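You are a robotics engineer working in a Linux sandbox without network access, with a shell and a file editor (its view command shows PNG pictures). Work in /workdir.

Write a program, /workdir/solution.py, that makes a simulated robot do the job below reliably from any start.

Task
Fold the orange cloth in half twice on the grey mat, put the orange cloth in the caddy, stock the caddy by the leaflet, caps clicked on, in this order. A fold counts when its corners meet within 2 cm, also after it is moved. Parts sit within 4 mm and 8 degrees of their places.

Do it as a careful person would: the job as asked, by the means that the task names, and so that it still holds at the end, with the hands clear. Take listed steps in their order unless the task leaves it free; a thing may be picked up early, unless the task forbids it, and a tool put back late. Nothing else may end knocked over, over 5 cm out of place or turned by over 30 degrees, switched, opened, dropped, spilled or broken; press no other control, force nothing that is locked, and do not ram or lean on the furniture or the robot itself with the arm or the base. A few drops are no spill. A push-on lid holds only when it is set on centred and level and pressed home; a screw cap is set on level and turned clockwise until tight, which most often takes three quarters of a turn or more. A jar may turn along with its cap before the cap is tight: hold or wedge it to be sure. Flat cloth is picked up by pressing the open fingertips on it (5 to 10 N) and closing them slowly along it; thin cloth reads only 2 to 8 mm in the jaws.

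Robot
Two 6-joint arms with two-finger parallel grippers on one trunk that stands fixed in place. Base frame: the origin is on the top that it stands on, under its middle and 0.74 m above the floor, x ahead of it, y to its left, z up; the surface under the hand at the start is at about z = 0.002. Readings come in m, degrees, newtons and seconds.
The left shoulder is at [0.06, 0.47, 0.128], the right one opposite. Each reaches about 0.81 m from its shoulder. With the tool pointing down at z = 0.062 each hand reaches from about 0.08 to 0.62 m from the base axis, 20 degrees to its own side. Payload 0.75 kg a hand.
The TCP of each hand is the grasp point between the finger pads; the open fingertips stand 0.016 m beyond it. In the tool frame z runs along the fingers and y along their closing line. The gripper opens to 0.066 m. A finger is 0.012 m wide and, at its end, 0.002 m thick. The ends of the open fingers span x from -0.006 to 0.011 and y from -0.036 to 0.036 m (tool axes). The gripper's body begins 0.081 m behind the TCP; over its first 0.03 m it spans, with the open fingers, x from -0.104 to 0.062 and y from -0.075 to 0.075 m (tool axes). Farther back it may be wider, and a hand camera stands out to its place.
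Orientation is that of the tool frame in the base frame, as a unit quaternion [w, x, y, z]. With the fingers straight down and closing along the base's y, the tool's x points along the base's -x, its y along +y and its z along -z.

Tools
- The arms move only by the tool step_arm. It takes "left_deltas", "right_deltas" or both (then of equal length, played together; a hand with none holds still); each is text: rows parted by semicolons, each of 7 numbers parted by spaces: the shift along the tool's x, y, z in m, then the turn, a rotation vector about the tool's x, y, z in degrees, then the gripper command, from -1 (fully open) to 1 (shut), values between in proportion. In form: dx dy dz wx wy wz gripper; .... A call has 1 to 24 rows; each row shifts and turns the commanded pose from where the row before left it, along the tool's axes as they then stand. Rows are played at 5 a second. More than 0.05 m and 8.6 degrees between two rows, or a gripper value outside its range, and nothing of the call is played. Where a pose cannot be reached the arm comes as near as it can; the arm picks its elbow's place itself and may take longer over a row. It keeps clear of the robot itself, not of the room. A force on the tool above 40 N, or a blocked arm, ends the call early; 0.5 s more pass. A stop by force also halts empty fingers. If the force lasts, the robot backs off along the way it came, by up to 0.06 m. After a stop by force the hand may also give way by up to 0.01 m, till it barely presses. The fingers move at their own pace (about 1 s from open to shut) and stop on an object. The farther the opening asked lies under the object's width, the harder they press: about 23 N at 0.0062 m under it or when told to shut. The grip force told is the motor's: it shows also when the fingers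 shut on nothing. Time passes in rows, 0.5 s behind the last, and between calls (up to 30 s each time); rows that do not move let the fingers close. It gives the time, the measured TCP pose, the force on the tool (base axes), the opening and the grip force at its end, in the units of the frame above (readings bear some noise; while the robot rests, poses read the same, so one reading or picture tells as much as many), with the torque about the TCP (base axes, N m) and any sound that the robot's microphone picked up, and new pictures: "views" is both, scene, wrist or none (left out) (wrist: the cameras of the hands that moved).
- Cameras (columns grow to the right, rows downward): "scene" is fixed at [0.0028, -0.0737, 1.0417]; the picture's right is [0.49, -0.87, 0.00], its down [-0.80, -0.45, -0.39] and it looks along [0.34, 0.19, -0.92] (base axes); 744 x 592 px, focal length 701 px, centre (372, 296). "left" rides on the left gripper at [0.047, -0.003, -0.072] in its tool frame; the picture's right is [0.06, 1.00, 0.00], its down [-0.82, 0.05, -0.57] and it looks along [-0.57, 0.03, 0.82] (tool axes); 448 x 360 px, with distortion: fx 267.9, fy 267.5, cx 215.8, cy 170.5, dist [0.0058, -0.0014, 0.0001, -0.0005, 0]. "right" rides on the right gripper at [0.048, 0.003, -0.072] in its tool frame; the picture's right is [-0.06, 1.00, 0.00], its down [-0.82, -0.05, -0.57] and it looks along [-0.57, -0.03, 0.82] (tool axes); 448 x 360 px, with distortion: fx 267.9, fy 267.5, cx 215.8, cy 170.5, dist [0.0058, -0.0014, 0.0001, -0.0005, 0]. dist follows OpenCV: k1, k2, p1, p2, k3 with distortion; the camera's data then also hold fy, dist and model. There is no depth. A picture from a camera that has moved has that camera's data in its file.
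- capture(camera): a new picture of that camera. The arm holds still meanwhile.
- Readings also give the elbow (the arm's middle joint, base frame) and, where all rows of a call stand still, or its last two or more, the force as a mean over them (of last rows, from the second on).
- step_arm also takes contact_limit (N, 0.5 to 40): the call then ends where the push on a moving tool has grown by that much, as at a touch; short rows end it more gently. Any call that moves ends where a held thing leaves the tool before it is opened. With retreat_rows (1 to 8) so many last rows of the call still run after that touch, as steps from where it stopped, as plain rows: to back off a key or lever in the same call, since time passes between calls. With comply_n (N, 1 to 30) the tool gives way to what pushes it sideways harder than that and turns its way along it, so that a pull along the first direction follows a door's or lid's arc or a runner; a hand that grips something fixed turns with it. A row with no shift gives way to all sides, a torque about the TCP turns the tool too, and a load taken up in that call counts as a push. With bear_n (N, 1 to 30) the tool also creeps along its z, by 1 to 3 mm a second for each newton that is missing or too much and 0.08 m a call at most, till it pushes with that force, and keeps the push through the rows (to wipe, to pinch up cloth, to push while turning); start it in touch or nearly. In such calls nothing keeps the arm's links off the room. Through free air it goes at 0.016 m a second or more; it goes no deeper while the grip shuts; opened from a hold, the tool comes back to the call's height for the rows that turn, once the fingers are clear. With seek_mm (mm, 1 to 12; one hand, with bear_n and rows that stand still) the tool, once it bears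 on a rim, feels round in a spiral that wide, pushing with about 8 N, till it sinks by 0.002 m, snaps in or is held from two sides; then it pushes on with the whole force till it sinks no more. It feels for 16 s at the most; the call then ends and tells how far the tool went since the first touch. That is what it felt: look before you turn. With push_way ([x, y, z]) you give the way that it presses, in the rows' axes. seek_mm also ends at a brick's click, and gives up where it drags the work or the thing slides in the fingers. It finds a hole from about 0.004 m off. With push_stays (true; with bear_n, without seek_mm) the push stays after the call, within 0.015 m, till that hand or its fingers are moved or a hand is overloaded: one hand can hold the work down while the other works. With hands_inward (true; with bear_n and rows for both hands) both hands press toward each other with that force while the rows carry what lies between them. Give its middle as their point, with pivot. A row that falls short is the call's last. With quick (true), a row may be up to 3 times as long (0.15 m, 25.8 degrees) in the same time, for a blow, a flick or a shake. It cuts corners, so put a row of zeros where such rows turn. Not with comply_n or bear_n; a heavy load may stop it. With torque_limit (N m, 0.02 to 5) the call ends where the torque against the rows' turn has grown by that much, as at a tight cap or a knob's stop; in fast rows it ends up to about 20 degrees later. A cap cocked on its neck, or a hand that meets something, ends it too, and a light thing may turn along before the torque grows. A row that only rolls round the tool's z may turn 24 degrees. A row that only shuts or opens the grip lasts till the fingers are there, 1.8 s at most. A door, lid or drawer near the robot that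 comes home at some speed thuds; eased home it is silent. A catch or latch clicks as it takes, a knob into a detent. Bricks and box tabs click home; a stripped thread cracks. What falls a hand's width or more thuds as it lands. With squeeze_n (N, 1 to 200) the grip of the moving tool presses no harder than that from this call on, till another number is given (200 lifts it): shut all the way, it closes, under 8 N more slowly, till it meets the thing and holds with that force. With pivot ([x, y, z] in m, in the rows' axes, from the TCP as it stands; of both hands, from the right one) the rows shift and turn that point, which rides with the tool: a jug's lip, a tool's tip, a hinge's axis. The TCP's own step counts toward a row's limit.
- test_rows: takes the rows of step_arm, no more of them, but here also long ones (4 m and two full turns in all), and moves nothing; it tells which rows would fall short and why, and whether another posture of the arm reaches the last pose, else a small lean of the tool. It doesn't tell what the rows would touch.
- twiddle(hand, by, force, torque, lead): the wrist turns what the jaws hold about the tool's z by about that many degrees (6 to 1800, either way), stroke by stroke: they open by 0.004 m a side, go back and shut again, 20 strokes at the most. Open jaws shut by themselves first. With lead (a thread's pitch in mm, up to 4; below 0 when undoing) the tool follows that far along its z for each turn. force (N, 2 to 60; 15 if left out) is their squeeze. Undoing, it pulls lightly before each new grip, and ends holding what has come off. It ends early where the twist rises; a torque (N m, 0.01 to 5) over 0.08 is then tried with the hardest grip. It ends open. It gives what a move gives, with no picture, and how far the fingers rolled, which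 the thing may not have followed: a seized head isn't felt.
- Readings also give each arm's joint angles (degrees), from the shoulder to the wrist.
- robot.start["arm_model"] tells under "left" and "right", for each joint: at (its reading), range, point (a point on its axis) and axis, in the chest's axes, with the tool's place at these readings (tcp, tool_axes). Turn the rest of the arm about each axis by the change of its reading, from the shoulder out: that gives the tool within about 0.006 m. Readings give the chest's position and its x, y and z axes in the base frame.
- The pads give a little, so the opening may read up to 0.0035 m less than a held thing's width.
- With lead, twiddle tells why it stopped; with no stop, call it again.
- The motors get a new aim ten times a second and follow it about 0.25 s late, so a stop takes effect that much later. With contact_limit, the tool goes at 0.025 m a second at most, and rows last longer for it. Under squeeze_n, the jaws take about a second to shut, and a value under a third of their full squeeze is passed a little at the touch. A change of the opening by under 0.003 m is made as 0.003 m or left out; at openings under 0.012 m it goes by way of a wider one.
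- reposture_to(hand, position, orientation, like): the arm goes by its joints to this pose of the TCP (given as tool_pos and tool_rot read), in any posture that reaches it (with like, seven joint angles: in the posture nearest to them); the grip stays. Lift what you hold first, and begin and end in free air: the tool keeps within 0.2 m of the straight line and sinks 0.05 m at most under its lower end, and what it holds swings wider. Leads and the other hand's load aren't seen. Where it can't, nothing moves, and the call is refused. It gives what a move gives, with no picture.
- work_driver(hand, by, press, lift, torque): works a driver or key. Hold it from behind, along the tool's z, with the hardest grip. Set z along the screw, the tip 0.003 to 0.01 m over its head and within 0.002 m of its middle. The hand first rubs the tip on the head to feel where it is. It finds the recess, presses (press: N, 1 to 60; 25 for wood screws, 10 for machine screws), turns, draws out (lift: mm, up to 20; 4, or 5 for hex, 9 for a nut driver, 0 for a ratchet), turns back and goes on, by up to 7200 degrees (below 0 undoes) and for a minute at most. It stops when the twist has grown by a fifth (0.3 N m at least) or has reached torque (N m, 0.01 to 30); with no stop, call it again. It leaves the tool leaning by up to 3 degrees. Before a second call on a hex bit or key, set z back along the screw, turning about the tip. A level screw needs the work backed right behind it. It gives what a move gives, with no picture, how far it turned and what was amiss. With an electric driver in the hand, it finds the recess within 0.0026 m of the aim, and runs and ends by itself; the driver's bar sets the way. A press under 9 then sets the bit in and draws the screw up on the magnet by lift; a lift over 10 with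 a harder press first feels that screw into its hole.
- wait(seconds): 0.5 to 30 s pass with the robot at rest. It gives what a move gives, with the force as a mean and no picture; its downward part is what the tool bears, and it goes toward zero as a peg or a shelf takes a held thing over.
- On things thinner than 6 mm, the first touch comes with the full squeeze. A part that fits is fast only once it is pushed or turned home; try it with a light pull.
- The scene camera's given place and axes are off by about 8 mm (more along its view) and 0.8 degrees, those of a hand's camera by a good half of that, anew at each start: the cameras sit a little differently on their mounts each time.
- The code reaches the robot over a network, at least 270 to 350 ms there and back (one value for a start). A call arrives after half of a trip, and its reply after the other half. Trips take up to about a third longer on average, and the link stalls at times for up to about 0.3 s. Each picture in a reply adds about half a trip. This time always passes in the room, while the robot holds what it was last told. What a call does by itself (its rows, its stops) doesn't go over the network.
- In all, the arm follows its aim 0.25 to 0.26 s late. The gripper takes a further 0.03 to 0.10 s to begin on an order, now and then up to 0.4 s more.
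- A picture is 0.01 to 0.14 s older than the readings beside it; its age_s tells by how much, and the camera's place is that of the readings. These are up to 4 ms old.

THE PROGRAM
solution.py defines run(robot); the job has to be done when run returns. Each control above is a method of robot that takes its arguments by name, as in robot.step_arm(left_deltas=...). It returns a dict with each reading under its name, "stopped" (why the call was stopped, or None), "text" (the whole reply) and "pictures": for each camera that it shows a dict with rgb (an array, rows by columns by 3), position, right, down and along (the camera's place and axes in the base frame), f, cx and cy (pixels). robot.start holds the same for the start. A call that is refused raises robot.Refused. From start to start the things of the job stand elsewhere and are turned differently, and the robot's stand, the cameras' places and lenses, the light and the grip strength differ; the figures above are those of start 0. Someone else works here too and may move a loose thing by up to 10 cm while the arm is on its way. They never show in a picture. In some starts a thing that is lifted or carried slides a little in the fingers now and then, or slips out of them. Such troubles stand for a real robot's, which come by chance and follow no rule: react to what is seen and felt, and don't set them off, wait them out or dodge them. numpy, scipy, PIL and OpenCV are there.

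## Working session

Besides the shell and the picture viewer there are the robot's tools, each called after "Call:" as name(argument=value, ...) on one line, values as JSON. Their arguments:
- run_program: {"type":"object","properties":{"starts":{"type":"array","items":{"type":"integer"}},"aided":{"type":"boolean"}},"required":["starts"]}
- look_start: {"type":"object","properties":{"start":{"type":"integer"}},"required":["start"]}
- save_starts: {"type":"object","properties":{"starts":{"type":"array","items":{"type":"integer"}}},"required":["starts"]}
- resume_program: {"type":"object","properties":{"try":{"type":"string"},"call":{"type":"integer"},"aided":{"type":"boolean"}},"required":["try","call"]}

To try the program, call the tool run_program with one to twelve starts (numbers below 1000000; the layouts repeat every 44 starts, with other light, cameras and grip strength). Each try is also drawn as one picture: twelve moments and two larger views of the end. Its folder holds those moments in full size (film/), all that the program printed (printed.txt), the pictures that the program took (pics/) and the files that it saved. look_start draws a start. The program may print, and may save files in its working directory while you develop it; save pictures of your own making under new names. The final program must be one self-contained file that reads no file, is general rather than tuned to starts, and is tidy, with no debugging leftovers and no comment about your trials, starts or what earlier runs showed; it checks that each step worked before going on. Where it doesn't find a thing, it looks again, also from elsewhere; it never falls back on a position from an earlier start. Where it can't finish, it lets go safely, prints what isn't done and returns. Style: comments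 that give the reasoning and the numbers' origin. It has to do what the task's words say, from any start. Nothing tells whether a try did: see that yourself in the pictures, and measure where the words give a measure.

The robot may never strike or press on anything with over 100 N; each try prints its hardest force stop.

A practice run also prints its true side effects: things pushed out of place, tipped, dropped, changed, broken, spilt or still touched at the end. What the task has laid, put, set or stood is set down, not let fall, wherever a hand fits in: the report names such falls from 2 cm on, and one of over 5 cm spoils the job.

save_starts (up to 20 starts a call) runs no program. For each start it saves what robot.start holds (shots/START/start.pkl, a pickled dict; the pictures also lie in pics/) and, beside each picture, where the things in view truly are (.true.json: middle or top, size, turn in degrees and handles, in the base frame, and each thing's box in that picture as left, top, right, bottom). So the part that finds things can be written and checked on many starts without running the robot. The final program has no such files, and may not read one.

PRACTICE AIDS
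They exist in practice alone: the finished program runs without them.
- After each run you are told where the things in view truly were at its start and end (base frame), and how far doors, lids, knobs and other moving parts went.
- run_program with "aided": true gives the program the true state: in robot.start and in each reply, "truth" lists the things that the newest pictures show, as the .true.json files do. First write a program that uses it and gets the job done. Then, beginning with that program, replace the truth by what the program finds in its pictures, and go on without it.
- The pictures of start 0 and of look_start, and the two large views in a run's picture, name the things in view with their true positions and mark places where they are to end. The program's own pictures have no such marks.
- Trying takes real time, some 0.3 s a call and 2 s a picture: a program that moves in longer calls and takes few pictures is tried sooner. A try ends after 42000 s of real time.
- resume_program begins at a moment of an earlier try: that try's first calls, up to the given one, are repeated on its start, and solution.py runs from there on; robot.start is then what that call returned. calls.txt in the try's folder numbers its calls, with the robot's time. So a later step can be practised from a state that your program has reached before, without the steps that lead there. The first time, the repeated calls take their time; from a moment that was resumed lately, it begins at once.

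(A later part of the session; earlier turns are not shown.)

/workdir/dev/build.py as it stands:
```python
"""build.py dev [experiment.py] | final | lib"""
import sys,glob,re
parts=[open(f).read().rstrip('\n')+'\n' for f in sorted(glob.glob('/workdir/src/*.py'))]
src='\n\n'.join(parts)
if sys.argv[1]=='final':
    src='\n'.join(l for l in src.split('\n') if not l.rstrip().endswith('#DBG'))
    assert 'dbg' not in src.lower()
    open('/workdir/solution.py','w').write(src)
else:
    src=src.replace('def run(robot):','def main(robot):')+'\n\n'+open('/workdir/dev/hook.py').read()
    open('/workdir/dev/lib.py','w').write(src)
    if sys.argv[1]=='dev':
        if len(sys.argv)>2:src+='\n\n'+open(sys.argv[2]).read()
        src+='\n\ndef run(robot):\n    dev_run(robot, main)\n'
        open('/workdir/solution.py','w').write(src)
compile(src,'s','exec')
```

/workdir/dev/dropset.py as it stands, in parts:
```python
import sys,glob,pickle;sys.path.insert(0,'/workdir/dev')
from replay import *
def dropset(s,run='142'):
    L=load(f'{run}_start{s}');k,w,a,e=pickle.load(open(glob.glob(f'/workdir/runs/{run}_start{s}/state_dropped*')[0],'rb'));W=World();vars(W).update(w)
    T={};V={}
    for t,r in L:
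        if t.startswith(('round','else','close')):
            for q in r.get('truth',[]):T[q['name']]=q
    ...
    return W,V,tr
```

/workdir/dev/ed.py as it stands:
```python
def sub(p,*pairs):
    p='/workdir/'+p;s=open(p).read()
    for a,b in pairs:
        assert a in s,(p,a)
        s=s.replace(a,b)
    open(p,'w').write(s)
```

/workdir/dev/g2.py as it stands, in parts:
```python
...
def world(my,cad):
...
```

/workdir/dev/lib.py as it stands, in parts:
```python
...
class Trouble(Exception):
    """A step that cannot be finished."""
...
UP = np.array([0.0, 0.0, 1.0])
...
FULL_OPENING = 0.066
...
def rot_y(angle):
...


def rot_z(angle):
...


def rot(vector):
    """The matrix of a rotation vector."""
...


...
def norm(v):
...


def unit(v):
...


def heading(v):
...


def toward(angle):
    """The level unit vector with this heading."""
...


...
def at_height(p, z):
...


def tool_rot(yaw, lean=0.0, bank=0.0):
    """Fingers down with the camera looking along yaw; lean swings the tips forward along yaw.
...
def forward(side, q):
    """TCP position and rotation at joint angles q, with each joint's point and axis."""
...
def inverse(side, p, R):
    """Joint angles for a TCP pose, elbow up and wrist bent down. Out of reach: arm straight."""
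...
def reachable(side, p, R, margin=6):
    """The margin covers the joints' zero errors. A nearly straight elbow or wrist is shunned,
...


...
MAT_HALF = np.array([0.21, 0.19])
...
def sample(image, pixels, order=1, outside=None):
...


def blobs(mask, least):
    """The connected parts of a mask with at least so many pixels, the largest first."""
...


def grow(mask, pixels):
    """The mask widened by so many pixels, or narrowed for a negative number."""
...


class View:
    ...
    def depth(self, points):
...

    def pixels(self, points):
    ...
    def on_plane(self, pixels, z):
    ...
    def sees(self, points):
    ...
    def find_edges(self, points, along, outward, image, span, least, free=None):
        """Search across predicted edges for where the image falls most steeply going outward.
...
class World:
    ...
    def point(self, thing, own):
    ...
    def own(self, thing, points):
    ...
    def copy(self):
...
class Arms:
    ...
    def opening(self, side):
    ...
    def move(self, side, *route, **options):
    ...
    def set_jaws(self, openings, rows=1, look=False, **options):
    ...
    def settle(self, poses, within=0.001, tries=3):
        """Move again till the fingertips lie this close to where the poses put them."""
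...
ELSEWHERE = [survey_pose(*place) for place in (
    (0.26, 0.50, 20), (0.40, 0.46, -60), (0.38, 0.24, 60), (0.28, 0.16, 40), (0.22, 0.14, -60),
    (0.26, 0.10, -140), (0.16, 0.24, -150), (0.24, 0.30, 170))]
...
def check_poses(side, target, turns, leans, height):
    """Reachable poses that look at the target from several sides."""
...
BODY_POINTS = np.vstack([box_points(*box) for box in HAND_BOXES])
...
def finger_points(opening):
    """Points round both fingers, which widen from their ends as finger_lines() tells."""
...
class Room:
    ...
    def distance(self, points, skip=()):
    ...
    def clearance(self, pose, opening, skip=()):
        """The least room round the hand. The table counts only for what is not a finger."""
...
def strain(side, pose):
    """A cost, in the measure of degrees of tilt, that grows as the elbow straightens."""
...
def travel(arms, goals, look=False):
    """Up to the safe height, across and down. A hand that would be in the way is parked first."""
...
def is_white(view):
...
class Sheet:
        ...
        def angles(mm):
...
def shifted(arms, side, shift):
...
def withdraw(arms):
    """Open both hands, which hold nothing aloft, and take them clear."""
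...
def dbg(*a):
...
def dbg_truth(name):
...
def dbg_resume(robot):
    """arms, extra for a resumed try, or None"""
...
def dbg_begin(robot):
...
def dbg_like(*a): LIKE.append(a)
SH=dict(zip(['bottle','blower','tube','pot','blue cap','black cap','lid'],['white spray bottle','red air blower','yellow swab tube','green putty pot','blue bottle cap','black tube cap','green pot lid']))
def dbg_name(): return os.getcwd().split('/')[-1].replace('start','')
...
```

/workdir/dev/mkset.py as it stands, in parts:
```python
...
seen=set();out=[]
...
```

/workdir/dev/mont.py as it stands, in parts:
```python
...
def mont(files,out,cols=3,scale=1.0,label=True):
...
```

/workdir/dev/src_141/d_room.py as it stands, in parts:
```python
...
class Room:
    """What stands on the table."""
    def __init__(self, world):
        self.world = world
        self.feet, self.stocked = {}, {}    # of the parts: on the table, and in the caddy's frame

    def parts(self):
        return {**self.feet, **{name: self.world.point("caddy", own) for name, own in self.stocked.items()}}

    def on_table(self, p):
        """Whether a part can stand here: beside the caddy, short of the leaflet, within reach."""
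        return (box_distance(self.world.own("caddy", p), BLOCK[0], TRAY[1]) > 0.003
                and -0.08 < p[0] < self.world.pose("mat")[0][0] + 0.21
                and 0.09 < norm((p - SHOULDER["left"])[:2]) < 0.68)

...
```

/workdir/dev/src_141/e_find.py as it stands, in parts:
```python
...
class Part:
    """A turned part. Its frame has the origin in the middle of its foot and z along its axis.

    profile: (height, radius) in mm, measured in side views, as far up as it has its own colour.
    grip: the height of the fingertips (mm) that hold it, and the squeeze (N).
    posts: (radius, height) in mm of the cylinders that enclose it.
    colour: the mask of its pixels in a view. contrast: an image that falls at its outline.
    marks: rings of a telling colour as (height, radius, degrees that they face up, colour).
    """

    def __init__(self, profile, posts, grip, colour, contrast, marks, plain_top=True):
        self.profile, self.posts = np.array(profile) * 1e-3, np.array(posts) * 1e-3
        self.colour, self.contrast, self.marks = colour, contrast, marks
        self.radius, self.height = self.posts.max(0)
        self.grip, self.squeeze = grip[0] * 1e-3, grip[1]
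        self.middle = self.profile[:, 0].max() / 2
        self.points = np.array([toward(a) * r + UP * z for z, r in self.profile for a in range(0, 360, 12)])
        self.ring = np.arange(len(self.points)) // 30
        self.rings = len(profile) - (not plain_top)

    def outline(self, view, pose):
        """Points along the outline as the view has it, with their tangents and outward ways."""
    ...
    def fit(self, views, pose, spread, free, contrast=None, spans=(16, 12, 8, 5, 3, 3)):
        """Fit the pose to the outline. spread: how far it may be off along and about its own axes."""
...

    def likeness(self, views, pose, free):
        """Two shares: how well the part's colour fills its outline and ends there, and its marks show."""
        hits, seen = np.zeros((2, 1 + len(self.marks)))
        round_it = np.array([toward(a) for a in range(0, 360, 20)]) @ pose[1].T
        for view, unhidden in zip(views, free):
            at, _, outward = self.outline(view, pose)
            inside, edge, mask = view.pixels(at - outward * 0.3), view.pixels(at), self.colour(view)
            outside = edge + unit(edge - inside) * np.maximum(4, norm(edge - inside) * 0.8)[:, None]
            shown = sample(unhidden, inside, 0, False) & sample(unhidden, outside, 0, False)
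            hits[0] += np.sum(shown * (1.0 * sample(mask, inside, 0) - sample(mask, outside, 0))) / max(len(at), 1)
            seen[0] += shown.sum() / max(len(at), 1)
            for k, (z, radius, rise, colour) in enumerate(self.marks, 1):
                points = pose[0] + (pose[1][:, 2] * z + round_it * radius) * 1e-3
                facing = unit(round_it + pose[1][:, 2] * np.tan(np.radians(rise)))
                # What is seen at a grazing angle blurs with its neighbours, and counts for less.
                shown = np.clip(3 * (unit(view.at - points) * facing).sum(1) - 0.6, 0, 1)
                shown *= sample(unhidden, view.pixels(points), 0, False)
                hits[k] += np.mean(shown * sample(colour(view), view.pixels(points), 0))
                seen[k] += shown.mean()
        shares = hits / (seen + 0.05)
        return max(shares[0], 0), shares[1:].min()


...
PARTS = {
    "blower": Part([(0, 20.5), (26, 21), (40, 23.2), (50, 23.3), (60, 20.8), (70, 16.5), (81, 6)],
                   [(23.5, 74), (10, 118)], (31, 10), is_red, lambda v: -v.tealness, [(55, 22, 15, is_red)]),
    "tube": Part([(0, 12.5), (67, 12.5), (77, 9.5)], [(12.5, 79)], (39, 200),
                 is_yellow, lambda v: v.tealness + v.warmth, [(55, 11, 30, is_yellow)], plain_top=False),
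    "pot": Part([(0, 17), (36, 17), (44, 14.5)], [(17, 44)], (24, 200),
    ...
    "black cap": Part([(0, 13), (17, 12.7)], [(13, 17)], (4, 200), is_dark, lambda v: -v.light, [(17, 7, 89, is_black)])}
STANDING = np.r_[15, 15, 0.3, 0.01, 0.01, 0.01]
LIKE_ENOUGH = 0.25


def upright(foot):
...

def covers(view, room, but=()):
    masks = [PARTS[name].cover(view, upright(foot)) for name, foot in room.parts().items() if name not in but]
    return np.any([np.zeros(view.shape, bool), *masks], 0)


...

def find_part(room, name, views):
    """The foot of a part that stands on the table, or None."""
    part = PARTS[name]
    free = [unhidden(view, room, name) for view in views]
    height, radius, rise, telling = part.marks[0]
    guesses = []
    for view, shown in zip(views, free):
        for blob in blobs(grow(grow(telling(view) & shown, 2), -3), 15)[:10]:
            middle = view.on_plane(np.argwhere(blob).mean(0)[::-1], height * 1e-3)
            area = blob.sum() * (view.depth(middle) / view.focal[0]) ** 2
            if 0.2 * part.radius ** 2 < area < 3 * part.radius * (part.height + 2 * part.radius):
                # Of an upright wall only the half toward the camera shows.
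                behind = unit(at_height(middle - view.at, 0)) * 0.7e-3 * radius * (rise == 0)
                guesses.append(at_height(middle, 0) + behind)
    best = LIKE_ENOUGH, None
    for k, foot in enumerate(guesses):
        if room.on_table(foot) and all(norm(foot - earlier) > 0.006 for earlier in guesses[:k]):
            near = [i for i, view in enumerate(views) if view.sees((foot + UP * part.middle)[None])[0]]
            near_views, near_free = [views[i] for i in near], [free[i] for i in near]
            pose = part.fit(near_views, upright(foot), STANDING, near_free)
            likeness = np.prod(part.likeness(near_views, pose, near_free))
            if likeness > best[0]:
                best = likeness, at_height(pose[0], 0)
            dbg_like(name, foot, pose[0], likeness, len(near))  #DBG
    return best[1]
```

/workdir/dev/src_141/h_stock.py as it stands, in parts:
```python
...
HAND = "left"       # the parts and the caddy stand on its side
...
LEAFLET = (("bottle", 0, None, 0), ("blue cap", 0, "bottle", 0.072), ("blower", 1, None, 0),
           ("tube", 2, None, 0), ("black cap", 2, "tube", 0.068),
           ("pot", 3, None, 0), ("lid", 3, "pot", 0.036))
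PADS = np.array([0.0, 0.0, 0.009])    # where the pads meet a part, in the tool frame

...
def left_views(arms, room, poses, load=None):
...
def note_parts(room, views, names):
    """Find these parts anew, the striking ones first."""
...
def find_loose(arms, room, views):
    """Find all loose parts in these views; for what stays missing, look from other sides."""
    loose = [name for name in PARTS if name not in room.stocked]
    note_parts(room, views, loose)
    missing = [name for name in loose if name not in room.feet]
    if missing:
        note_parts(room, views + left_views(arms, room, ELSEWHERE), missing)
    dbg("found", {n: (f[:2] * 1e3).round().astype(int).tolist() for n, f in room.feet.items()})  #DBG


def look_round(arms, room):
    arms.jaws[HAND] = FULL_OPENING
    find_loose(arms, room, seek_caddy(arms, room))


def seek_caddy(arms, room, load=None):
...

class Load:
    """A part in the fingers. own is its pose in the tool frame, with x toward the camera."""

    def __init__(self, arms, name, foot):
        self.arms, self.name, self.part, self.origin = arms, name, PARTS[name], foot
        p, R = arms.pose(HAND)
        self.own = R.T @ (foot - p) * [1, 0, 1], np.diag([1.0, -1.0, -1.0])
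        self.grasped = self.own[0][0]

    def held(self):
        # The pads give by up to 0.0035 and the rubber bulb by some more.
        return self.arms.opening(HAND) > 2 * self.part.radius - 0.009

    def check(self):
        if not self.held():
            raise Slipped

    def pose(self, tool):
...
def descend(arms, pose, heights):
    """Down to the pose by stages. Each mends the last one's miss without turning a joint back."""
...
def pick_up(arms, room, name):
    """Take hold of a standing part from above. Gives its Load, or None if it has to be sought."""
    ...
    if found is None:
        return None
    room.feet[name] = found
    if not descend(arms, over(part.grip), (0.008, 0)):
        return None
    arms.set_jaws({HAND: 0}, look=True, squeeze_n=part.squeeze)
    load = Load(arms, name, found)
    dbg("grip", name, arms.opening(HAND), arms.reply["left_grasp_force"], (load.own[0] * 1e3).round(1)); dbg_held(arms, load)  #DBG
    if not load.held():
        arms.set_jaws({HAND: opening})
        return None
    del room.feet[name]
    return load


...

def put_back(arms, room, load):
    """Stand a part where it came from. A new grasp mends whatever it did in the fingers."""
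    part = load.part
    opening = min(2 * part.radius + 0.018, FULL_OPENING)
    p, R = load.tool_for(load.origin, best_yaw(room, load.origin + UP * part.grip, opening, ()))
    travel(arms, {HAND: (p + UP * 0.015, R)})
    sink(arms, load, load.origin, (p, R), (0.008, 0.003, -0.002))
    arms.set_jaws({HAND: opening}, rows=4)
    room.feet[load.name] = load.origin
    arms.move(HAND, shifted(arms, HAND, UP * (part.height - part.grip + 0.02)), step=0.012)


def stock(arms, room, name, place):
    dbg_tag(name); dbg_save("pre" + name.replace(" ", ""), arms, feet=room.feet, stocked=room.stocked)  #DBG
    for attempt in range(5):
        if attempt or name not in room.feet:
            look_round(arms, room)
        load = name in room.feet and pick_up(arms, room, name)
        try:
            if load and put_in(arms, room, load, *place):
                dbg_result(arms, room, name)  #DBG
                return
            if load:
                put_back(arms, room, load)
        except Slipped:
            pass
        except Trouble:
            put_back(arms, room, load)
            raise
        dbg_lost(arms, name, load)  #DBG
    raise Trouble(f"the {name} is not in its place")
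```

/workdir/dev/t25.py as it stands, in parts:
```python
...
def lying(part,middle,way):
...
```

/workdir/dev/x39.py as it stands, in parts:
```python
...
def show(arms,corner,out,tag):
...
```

```bash
cd /workdir && python - <<'E'
import sys;sys.path.insert(0,'dev')
from ed import sub
sub('src/e_find.py',
('''    marks: rings of a telling colour as (height, radius, degrees that they face up, colour).
    """

    def __init__(self, profile, posts, grip, colour, contrast, marks, plain_top=True):''',
'''    marks: rings of a telling colour as (height, radius, degrees that they face up, colour).
    tuft: the colour of what sticks out of its top and frays the outline there, if anything does.
    """

    def __init__(self, profile, posts, grip, colour, contrast, marks, tuft=None):'''),
('''        self.colour, self.contrast, self.marks = colour, contrast, marks
''','''        self.colour, self.contrast, self.marks, self.tuft = colour, contrast, marks, tuft
'''),
("len(profile) - (not plain_top)","len(profile) - bool(tuft)"),
("plain_top=False","tuft=is_white"),
('''    def likeness(self, views, pose, free):
        """Two shares: how well the part's colour fills its outline and ends there, and its marks show."""
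''','''    def likeness(self, views, pose, free, benefit=0.0):
        """Two shares: how well the part's colour fills its outline and ends there, and its marks show.

        benefit is the share given to a mark that no view shows.
        """
'''),
('''        shares = hits / (seen + 0.05)
        return max(shares[0], 0), shares[1:].min()
''','''        return max(hits[0] / (seen[0] + 0.05), 0), ((hits + 0.05 * benefit) / (seen + 0.05))[1:].min()

    def sharpness(self, views, pose, free):
        """The share of the outline that lies on an edge, to about a pixel."""
        met, shown = 0, 5
        for view, unhidden in zip(views, free):
            at, along, outward = self.outline(view, pose)
            i, found, normal = view.find_edges(at, along, outward, self.contrast(view), 3, 0.1, unhidden)
            met += np.exp(-((view.pixels(at[i]) - found) * normal).sum(1) ** 2 / 1.5).sum()
            shown += sample(unhidden, view.pixels(at), 0, False).sum()
        return met / shown

    def gapes(self, views, foot):
        """Whether a cap stands on its head. Its hollow is then far darker than its rim, by 0.5 or more
        in the logarithm, where a closed top is even to 0.15."""
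        def ring(view, radius):
            points = [foot + UP * self.height + toward(a) * radius for a in range(0, 360, 15)]
            return sample(view.light, view.pixels(np.array(points)))
        return np.median([np.maximum(ring(view, self.radius - 0.001), ring(view, self.radius - 0.0017))
                          - ring(view, 0.55 * self.radius) for view in views]) > 0.3
'''),
('''STANDING = np.r_[15, 15, 0.3, 0.01, 0.01, 0.01]
''','''STANDING = np.r_[15, 15, 0.3, 0.01, 0.01, 0.01]
LYING = np.r_[2, 15, 15, 15, 2, 0.01]
'''),
('''def covers(view''','''def lying(part, middle, way):
    """The pose of a part on its side, with its top toward this heading and its x axis down."""
    R = rot_z(way) @ rot_y(90)
    return at_height(middle, part.radius) - R[:, 2] * part.middle, R


def covers(view'''))
s=open('src/e_find.py').read()
i=s.index('def find_part(room, name, views):')
s=s[:i]+'''def patches(room, part, views, free, colour, height, behind=0.0):
    """The places on the table under patches of a colour at this height that are of the part's size."""
    places = []
    for view, shown in zip(views, free):
        for blob in blobs(grow(grow(colour(view) & shown, 2), -3), 15)[:10]:
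            middle = view.on_plane(np.argwhere(blob).mean(0)[::-1], height)
            area = blob.sum() * (view.depth(middle) / view.focal[0]) ** 2
            if 0.2 * part.radius ** 2 < area < 3 * part.radius * (part.height + 2 * part.radius):
                places.append(at_height(middle, 0) + unit(at_height(middle - view.at, 0)) * behind)
    return [place for place in places if room.on_table(place)]


def thinned(places, apart):
    kept = []
    for place in places:
        if all(norm(place - earlier) > apart for earlier in kept):
            kept.append(place)
    return kept


def showing(views, free, point):
    """The views that show this point, and their free pixels."""
    near = [k for k, view in enumerate(views) if view.sees(point[None])[0]]
    return [views[k] for k in near], [free[k] for k in near]


def find_part(room, name, views):
    """The foot of a part that stands on the table, or None."""
    part = PARTS[name]
    free = [unhidden(view, room, name) for view in views]
    height, radius, rise, telling = part.marks[0]
    behind = 0.7e-3 * radius * (rise == 0)      # of an upright wall only the half toward the camera shows
    best = 0, None
    for foot in thinned(patches(room, part, views, free, telling, height * 1e-3, behind), 0.006):
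        near, shown = showing(views, free, foot + UP * part.middle)
        pose = part.fit(near, upright(foot), STANDING, shown)
        likeness = np.prod(part.likeness(near, pose, shown))
        if likeness > LIKE_ENOUGH and likeness * room.trust(name, pose[0]) > best[0]:
            best = likeness * room.trust(name, pose[0]), at_height(pose[0], 0)
        dbg_like(name, foot, pose[0], likeness, len(near))  #DBG
    return best[1]


def find_fallen(room, name, views, places=None):
    """(score, pose) of a part that may stand or lie, at the likeliest of these or of all places.

    The right pose scores 0.15 to 0.75. Flat caps look much alike either way, so standing is favoured.
    """
    part = PARTS[name]
    free = [unhidden(view, room, name) for view in views]
    if places is None:
        places = thinned([place for colour in (part.marks[0][3], part.colour)
                          for place in patches(room, part, views, free, colour, part.radius)], 0.012)
    best = 0, None
    for place in places:
        near, shown = showing(views, free, at_height(place, part.radius))
        guesses = [(upright(at_height(place, 0)), STANDING, 1.2)]
        guesses += [(lying(part, place, way), LYING, 1) for way in range(0, 360, 30)]
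        for guess, spread, favour in guesses if near else ():
            pose = part.fit(near, guess, spread, shown)
            score = favour * np.prod(part.likeness(near, pose, shown, 0.6)) * part.sharpness(near, pose, shown)
            if part.tuft:
                top = pose[0] + pose[1][:, 2] * (part.height - 0.001)
                score *= 0.6 + 0.4 * np.mean([sample(grow(part.tuft(v), 2), v.pixels(top[None]), 0) for v in near])
            score *= room.trust(name, place)
            if score > best[0]:
                best = score, pose
    return best
'''
open('src/e_find.py','w').write(s)
sub('src/d_room.py',
('''in the caddy's frame

''','''in the caddy's frame
        self.misses = []                    # (part, place) of grasps that came to nothing

'''),
('''    def on_table(self, p):''','''    def trust(self, name, place):
        """What a likeness here is worth: shade can pass for a dark cap, so each miss halves it."""
        return 0.5 ** sum(other == name and norm((place - at)[:2]) < 0.015 for other, at in self.misses)

    def on_table(self, p):'''))
E
python dev/build.py lib; cat > dev/t26.py <<'E'
from dropset import *
from multiprocessing import Pool
import time
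def one(s):
    W,V,tr=dropset(s);out=[]
    for n,part in PARTS.items():
        room=Room(W);room.feet={m:at_height(c,0) for m,(c,t) in tr.items() if m!=n and t in(0,180)}
        c,t=tr[n];t0=time.time();up=find_part(room,n,V['round'])
        f=lambda r:'none' if r[1] is None else '%.2f t%2d h%4d d%3d'%(r[0],np.degrees(np.arccos(r[1][1][2,2].clip(-1,1))),heading(r[1][1][:,2]),norm((r[1][0]+r[1][1][:,2]*part.height/2-c)[:2])*1e3)
        a=find_fallen(room,n,V['round']);dt=time.time()-t0
        views=V.get('close '+n,[]);b=find_fallen(room,n,views+V['round'],[c+[.004,-.003,0]])
        out.append('%-9s %3d t%3d | up %s | %s %.0fs | %s %s'%(n,s,t,None if up is None else int(norm((up-c)[:2])*1e3),f(a),dt,f(b),part.gapes(views,b[1][0]) if part.height<.03 and b[1][1][2,2]>.9 else ''))
    return out
if __name__=='__main__':
    with Pool(2) as p:print('\n'.join(sorted(sum(p.map(one,(88,91,93,96,99,104)),[]))))
E
cd dev && python t26.py; python t22.py
```

```text
black cap  88 t180 | up 4 | 0.32 t 0 h -66 d  4 7s | 0.20 t 0 h  -5 d  3 True
black cap  91 t  0 | up 2 | 0.71 t 0 h  38 d  2 8s | 0.50 t 0 h  63 d  3 False
black cap  93 t180 | up 2 | 0.26 t89 h  79 d  2 10s | 0.20 t 0 h-154 d  2 True
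black cap  96 t 88 | up 2 | 0.28 t86 h  20 d  1 5s | 0.28 t86 h  21 d  1 
black cap  99 t180 | up 268 | 0.34 t 0 h -17 d  5 7s | 0.41 t 0 h-169 d  4 True
black cap 104 t180 | up 2 | 0.23 t88 h  87 d  3 7s | 0.29 t 0 h   0 d  2 True
blower     88 t 64 | up 26 | 0.60 t81 h -56 d  2 2s | 0.57 t81 h -56 d  2 
blower     91 t 90 | up 38 | 0.82 t87 h -10 d  2 2s | 0.79 t90 h -11 d  1 
blower     93 t  0 | up 4 | 0.63 t 0 h  61 d  4 0s | 0.64 t 0 h  95 d  2 
blower     96 t 90 | up 32 | 0.77 t90 h 170 d  3 1s | 0.62 t90 h 170 d  3 
blower     99 t 90 | up 35 | 0.75 t89 h -87 d  1 1s | 0.75 t88 h -88 d  1 
blower    104 t  0 | up 2 | 0.66 t 0 h  60 d  2 1s | 0.65 t 0 h  83 d  2 
blue cap   88 t  0 | up 3 | 0.65 t 0 h  95 d  3 1s | 0.58 t 0 h-168 d  3 False
blue cap   91 t  0 | up 2 | 0.76 t 0 h -81 d  2 1s | 0.74 t 0 h -98 d  3 False
blue cap   93 t 90 | up 2 | 0.73 t89 h  90 d  2 2s | 0.69 t89 h  91 d  3 
blue cap   96 t 90 | up 3 | 0.62 t89 h-171 d  4 1s | 0.66 t90 h-171 d  3 
blue cap   99 t 90 | up 2 | 0.53 t89 h -32 d  2 1s | 0.58 t89 h 151 d  2 
blue cap  104 t 90 | up 2 | 0.42 t 0 h -76 d  2 1s | 0.58 t89 h-108 d  3 
bottle     88 t 90 | up None | 0.06 t88 h  -4 d 13 5s | 0.02 t95 h -97 d  7 
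bottle     91 t  0 | up 4 | 0.43 t 0 h-157 d  4 6s | 0.54 t 0 h-165 d  3 
bottle     93 t 90 | up None | 0.58 t91 h 129 d  2 6s | 0.55 t90 h 128 d  2 
bottle     96 t 90 | up 13 | 0.22 t88 h-133 d  3 3s | 0.40 t90 h-132 d  3 
bottle     99 t  0 | up 4 | 0.39 t 0 h 122 d  4 4s | 0.42 t 0 h 130 d  3 
bottle    104 t 90 | up None | 0.47 t89 h -63 d  3 5s | 0.54 t89 h -64 d  2 
lid        88 t  0 | up 4 | 0.67 t 0 h -12 d  4 2s | 0.63 t 0 h -46 d  3 False
lid        91 t  0 | up 2 | 0.73 t 0 h  26 d  2 2s | 0.69 t 0 h  69 d  3 False
lid        93 t180 | up 2 | 0.65 t 0 h  14 d  2 2s | 0.61 t 0 h  50 d  2 True
lid        96 t180 | up 2 | 0.34 t91 h -17 d  6 2s | 0.45 t 0 h 164 d  1 True
lid        99 t180 | up 0 | 0.42 t93 h  12 d  1 1s | 0.42 t 0 h-131 d  0 True
lid       104 t180 | up 2 | 0.43 t 0 h  22 d  2 1s | 0.47 t 0 h  52 d  2 True
pot        88 t 90 | up None | 0.43 t90 h -59 d  2 2s | 0.62 t89 h 121 d  3 
pot        91 t  0 | up 5 | 0.49 t87 h  14 d 10 2s | 0.51 t 0 h 146 d  2 
pot        93 t 90 | up None | 0.48 t90 h   3 d  5 1s | 0.55 t88 h   0 d  1 
pot        96 t 90 | up None | 0.38 t87 h -47 d  1 1s | 0.35 t87 h -49 d  2 
pot        99 t  0 | up 3 | 0.64 t 0 h  56 d  3 3s | 0.63 t 0 h  79 d  2 
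pot       104 t  0 | up 6 | 0.58 t 0 h  36 d  7 1s | 0.52 t 0 h 109 d  2 
tube       88 t 90 | up None | 0.65 t87 h 138 d  4 1s | 0.55 t89 h 142 d  4 
tube       91 t 90 | up 19 | 0.49 t87 h -45 d  3 1s | 0.50 t89 h -45 d  1 
tube       93 t 90 | up 16 | 0.56 t86 h 151 d  3 1s | 0.57 t87 h 151 d  4 
tube       96 t 90 | up 25 | 0.24 t87 h 126 d  2 1s | 0.25 t88 h 130 d  3 
tube       99 t 90 | up 25 | 0.27 t89 h  94 d  3 1s | 0.32 t87 h  93 d  3 
tube      104 t 90 | up 26 | 0.30 t90 h   4 d  2 1s | 0.35 t89 h   4 d  3 
blower low [('128_start17', 0.77), ('025_start12', 0.8), ('137_start49', 0.81), ('137_start59', 0.81), ('031_start13', 0.84)] med 0.89 false [0.   0.   0.03]
tube low [('128_start5', 0.65), ('137_start49', 0.67), ('137_start45', 0.71), ('128_start1', 0.71), ('106_start9', 0.75)] med 0.86 false [0. 0. 0.]
pot low [('137_start59', 0.91), ('137_start47', 0.91), ('128_start16', 0.91), ('128_start3', 0.91), ('128_start5', 0.95)] med 0.97 false [0.03 0.03 0.06]
blue cap low [('128_start5', 0.76), ('137_start49', 0.78), ('137_start47', 0.78), ('128_start17', 0.78), ('031_start13', 0.79)] med 0.85 false [0.26 0.26 0.26]
bottle low [('137_start55b', 0.41), ('128_start3', 0.47), ('137_start47', 0.47), ('103_start7', 0.48), ('137_start51', 0.5)] med 0.72 false [0. 0. 0.]
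lid low [('137_start59', 0.43), ('128_start11', 0.45), ('137_start45', 0.66), ('128_start1', 0.76), ('128_start8', 0.91)] med 0.96 false [0.22 0.26 0.32]
black cap low [('128_start1', 0.42), ('128_start0', 0.53), ('137_start44', 0.57), ('137_start59', 0.61), ('137_start55c', 0.62)] med 0.85 false [0.62 0.68 0.71]
```

```bash
cd /workdir/dev && cat > t27.py <<'E'
from dropset import *
ims=[]
for s in (88,91,93,96,99,104):
    W,V,tr=dropset(s);n='tube';part=PARTS[n];room=Room(W);c,t=tr[n];views=V['close '+n]
    sc,pose=find_fallen(room,n,views+V['round'],[c])
    for v in views[:3]:
        top=pose[0]+pose[1][:,2]*.078;u=v.pixels(top[None])[0];m=v.pixels(c[None])[0].astype(int)
        im=v.rgb[...,::-1].copy();cv2.circle(im,tuple(u.round().astype(int).tolist()),2,(255,0,255),1)
        w=np.repeat(is_white(v)[...,None],3,2).astype(np.uint8)*255
        for a in(im,w):ims.append(cv2.resize(np.pad(a,((70,70),(70,70),(0,0)))[m[1]:m[1]+140,m[0]:m[0]+140],(210,210)))
mont(ims,'v/a.png',6,1)
E
python t27.py
```

```text
(no output)
```

View /workdir/dev/v/a.png

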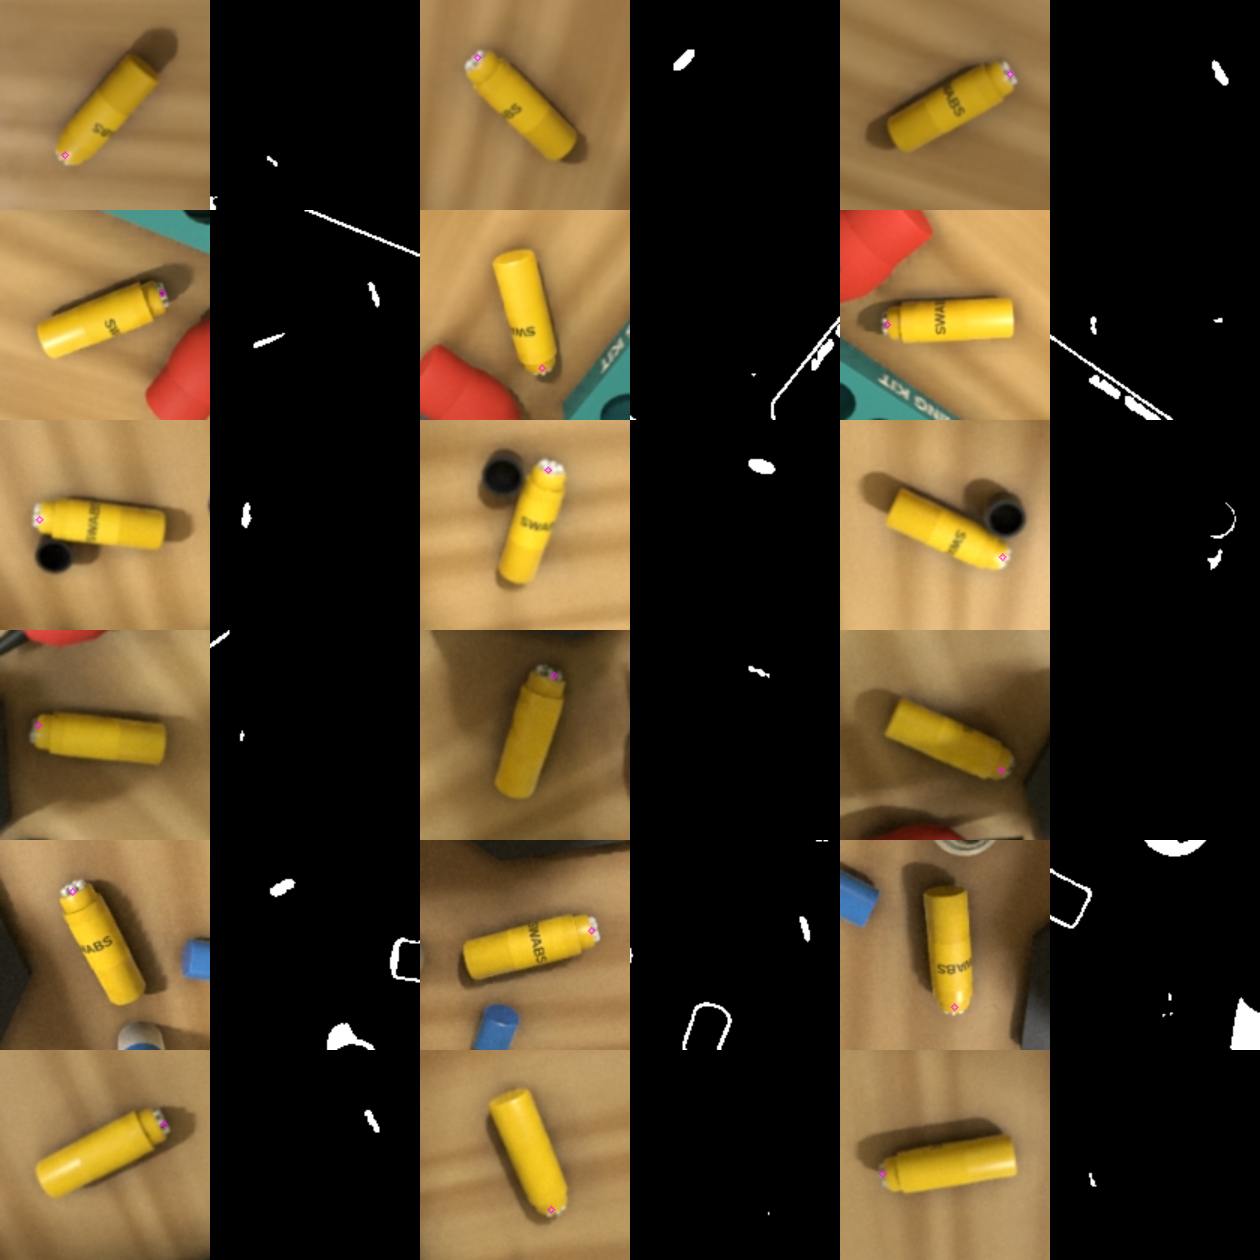

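```bash
cd /workdir && python - <<'E'
import sys;sys.path.insert(0,'dev')
from ed import sub
sub('src/e_find.py',
('''                top = pose[0] + pose[1][:, 2] * (part.height - 0.001)
                score *= 0.6 + 0.4 * np.mean([sample(grow(part.tuft(v), 2), v.pixels(top[None]), 0) for v in near])
''','''                top = pose[0] + pose[1][:, 2] * part.height
                tufted = np.mean([sample(grow(part.tuft(view), 2), view.pixels(top[None]), 0) for view in near])
                score *= min(0.6 + tufted, 1)
'''))
sub('src/h_stock.py',
('''    missing = [name for name in loose if name not in room.feet]
    if missing:
        note_parts(room, views + left_views(arms, room, ELSEWHERE), missing)
    dbg("found", {n: (f[:2] * 1e3).round().astype(int).tolist() for n, f in room.feet.items()})  #DBG
''','''    missing = [name for name in loose if name not in room.feet]
    if missing:
        views = views + left_views(arms, room, ELSEWHERE)
        note_parts(room, views, missing)
    dbg("found", {n: (f[:2] * 1e3).round().astype(int).tolist() for n, f in room.feet.items()})  #DBG
    return views
'''),
('''    find_loose(arms, room, seek_caddy(arms, room))''','''    return find_loose(arms, room, seek_caddy(arms, room))'''),
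('''    def held(self):
        # The pads give by up to 0.0035 and the rubber bulb by some more.
        return self.arms.opening(HAND) > 2 * self.part.radius - 0.009

    def check(self):
        if not self.held():
            raise Slipped
''','''    def check(self):
        check_hold(self.arms, self.part)
'''),
('''class Load:''','''def holds(arms, part):
    # The pads give by up to 0.0035 and the rubber bulb by some more.
    return arms.opening(HAND) > 2 * part.radius - 0.009


def check_hold(arms, part):
    if not holds(arms, part):
        raise Slipped


class Load:'''),
('''    if not load.held():
        arms.set_jaws''','''    if not holds(arms, part):
        arms.set_jaws'''),
('''def stock(arms, room, name, place):''','''# The hand can't lie flat on the table, so it turns a part by leaning from one side to the other.
# At these leans its camera and its housing stay 0.012 over the top; the last 4 degrees a part rights itself.
LEANS = (48, -38)
HINGE = np.array([0.002, 0.0, 0.011])     # the point between the pads that it leans about


def hinged(point, yaw, lean):
    R = tool_rot(yaw, lean)
    return point - R @ HINGE, R


def turning_place(room, near):
    """A spot on the bare top, and a yaw, where there is room to lean both ways with a part."""
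    hand = np.vstack([BODY_POINTS[::3], finger_points(FULL_OPENING)[::9]])

    def cost(choice):
        spot, yaw = choice
        poses = [hinged(spot + UP * 0.01, yaw, lean) for lean in np.linspace(*LEANS, 5)]
        joints = np.array([inverse(HAND, *pose) for pose in poses])
        if not all(reachable(HAND, *pose, margin=12) for pose in poses) or np.abs(np.diff(joints, axis=0)).max() > 45:
            return np.inf
        clear = min(room.distance(p + hand @ R.T).min() for p, R in poses)
        return 0.1 * norm(spot - near) - min(clear, 0.04) - min(room.distance(spot[None])[0], 0.09)

    spots = [np.array([x, y, 0]) for x in np.arange(0.05, 0.52, 0.04) for y in np.arange(0, 0.6, 0.04)]
    spots = [spot for spot in spots if room.on_table(spot) and room.distance(spot[None])[0] > 0.04
             and (np.abs(room.world.own("mat", spot)[:2]) - MAT_HALF).max() > 0.04]
    choice = min(itertools.product(spots, range(0, 360, 45)), key=cost, default=None)
    if choice is None or cost(choice) == np.inf:
        raise Trouble("there is no room to stand a fallen part up")
    return choice


def stand_up(arms, room, name, pose):
    """Stand up a part that lies on its side or stands on its head. Gives the spot where it then is."""
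    part, (foot, axes) = PARTS[name], pose
    loose = min(2 * part.radius + 0.012, FULL_OPENING)
    on_end, on_side = max(part.middle, 0.009), part.radius
    heights = (on_end, on_side, on_end) if axes[2, 2] > 0.7 else (on_side, on_end)
    middle = at_height(foot + axes[:, 2] * on_end, heights[0])
    # Leaning back raises the end that points backward, so with the top ahead the hand leans forward.
    yaws = range(0, 360, 15) if len(heights) == 3 else (heading(-axes[:, 2]), heading(axes[:, 2]))
    choices = [(yaw, lean) for yaw in yaws for lean in range(-30, 31, 10)]
    yaw, lean = min(choices, key=lambda angles: (
        abs(angles[1]) / 5 + max(strain(HAND, hinged(middle + UP * h, *angles)) for h in (0, 0.05))
        + 3000 * max(0, 0.012 - room.clearance(hinged(middle, *angles), loose, (name,)))))
    first, last = LEANS[::-1] if toward(yaw) @ axes[:, 2] > 0.5 else LEANS
    spot, spot_yaw = turning_place(room, at_height(middle, 0))
    dbg("stand", name, len(heights), int(yaw), lean, first, spot, spot_yaw)  #DBG

    def at(height, lean):
        return hinged(spot + UP * height, spot_yaw, lean)

    def grip():
        arms.set_jaws({HAND: 0}, squeeze_n=part.squeeze)
        check_hold(arms, part)

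    def set_down(height, lean):
        descend(arms, at(height + 0.002, lean), (0.008, 0))
        check_hold(arms, part)
        arms.set_jaws({HAND: loose}, rows=4)

    arms.jaws[HAND] = loose
    travel(arms, {HAND: hinged(middle + UP * 0.045, yaw, lean)})
    arms.move(HAND, hinged(middle, yaw, lean), step=0.005, rest=1, contact_limit=20)
    arms.settle({HAND: hinged(middle, yaw, lean)}, 0.002, 1)
    grip()
    travel(arms, {HAND: at(heights[0] + 0.03, lean)})
    set_down(heights[0], lean)
    for before, after in itertools.pairwise(heights):
        # The loosened fingers keep it from rolling away while they go round it.
        arms.move(HAND, *(at(before + 0.001, angle) for angle in np.linspace(lean, first, 9)[1:]), rest=1)
        grip()
        aloft_by = np.hypot(on_end, on_side) + 0.012
        arms.move(HAND, *(at(aloft_by, angle) for angle in np.linspace(first, last, 9)), step=0.012)
        set_down(after, last)
        lean = last
    arms.jaws[HAND] = min(loose + 0.008, FULL_OPENING)
    arms.move(HAND, shifted(arms, HAND, UP * (part.height - on_end + 0.03)), step=0.012)
    return spot


def look_closely(arms, room, place):
    """Views from up to four sides, with the fingertips over the tallest part."""
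    arms.jaws[HAND] = FULL_OPENING
    poses = check_poses(HAND, place + UP * 0.015, (-135, -45, 45, 135), (-10,) * 4, 0.16)
    return left_views(arms, room, poses or check_poses(HAND, place, (-20, 20), (15, 15), 0.16))


def recover(arms, room, name, views):
    """Find a part that may have fallen, and leave it standing on its foot."""
    part = PARTS[name]
    standing, (_, any_way) = room.feet.pop(name, None), find_fallen(room, name, views)
    places = [] if standing is None else [standing]
    places += [] if any_way is None else [at_height(any_way[0] + any_way[1][:, 2] * part.middle, 0)]
    places = thinned(places, 0.04)
    for _ in range(3):      # which end of a lying cap is open shows only once it stands
        close = [view for place in places for view in look_closely(arms, room, place)]
        score, pose = find_fallen(room, name, close + views, places)
        dbg("fallen", name, places, round(score, 2), pose and pose[1][:, 2], dbg_truth(SH[name]))  #DBG
        if score < 0.08:
            return
        close = [view for view in close if view.sees(pose[0][None])[0]]
        if pose[1][2, 2] > 0.7 and not (name in CAPS and close and part.gapes(close, pose[0])):
            room.feet[name] = at_height(pose[0], 0)
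            return
        room.misses.append((name, pose[0] + pose[1][:, 2] * part.middle))
        places, views = [stand_up(arms, room, name, pose)], []
        room.misses.clear()


def stock(arms, room, name, place):'''),
('''    for attempt in range(5):
        if attempt or name not in room.feet:
            look_round(arms, room)
        load = name in room.feet and pick_up(arms, room, name)
        try:
            if load and put_in''','''    for attempt in range(6):
        load = None
        try:
            if attempt or name not in room.feet:
                views = look_round(arms, room)
                if attempt:
                    recover(arms, room, name, views)
            load = name in room.feet and pick_up(arms, room, name)
            if load and put_in'''),
('''                put_back(arms, room, load)
        except Slipped:''','''                put_back(arms, room, load)
            elif name in room.feet:
                room.misses.append((name, room.feet[name]))
        except Slipped:'''),
('''        except Trouble:
            put_back(arms, room, load)
            raise''','''        except Trouble:
            if load:
                put_back(arms, room, load)
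            raise'''),
('''PADS = np''','''CAPS = [name for name, _, under, _ in LEAFLET if under]
PADS = np'''))
E
cat > dev/x52.py <<'E'
def main(robot):
    import zlib
    rng=np.random.default_rng(zlib.crc32(dbg_name().encode()))
    got=dbg_resume(robot);arms=got[0] if got else dbg_begin(robot);room=Room(arms.world);look_round(arms,room)
    real=globals()['put_in'];dropped=set()
    def put_in(arms,room,load,*place):
        name=load.name
        if name in dropped:return real(arms,room,load,*place)
        dropped.add(name);p,R=arms.pose(HAND);h=.09+.03*rng.random()
        arms.move(HAND,(p+UP*h,R))
        tilt=rot(toward(360*rng.random())*rng.uniform(20,35))
        if reachable(HAND,p+UP*h,tilt@R):arms.move(HAND,(p+UP*h,tilt@R))
        arms.set_jaws({HAND:FULL_OPENING});raise Slipped
    globals()['put_in']=put_in
    for name,*place in LEAFLET:
        try:stock(arms,room,name,place)
        except Trouble as e:dbg('## TROUBLE',e);print(e)
    withdraw(arms)
E
python dev/build.py dev dev/x52.py; grep -n "^def shifted" -A4 src/*.py
```

```text
src/g_cloth.py:23:def shifted(arms, side, shift):
src/g_cloth.py-24-    p, R = arms.pose(side)
src/g_cloth.py-25-    return p + shift, R
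src/g_cloth.py-26-
src/g_cloth.py-27-
```

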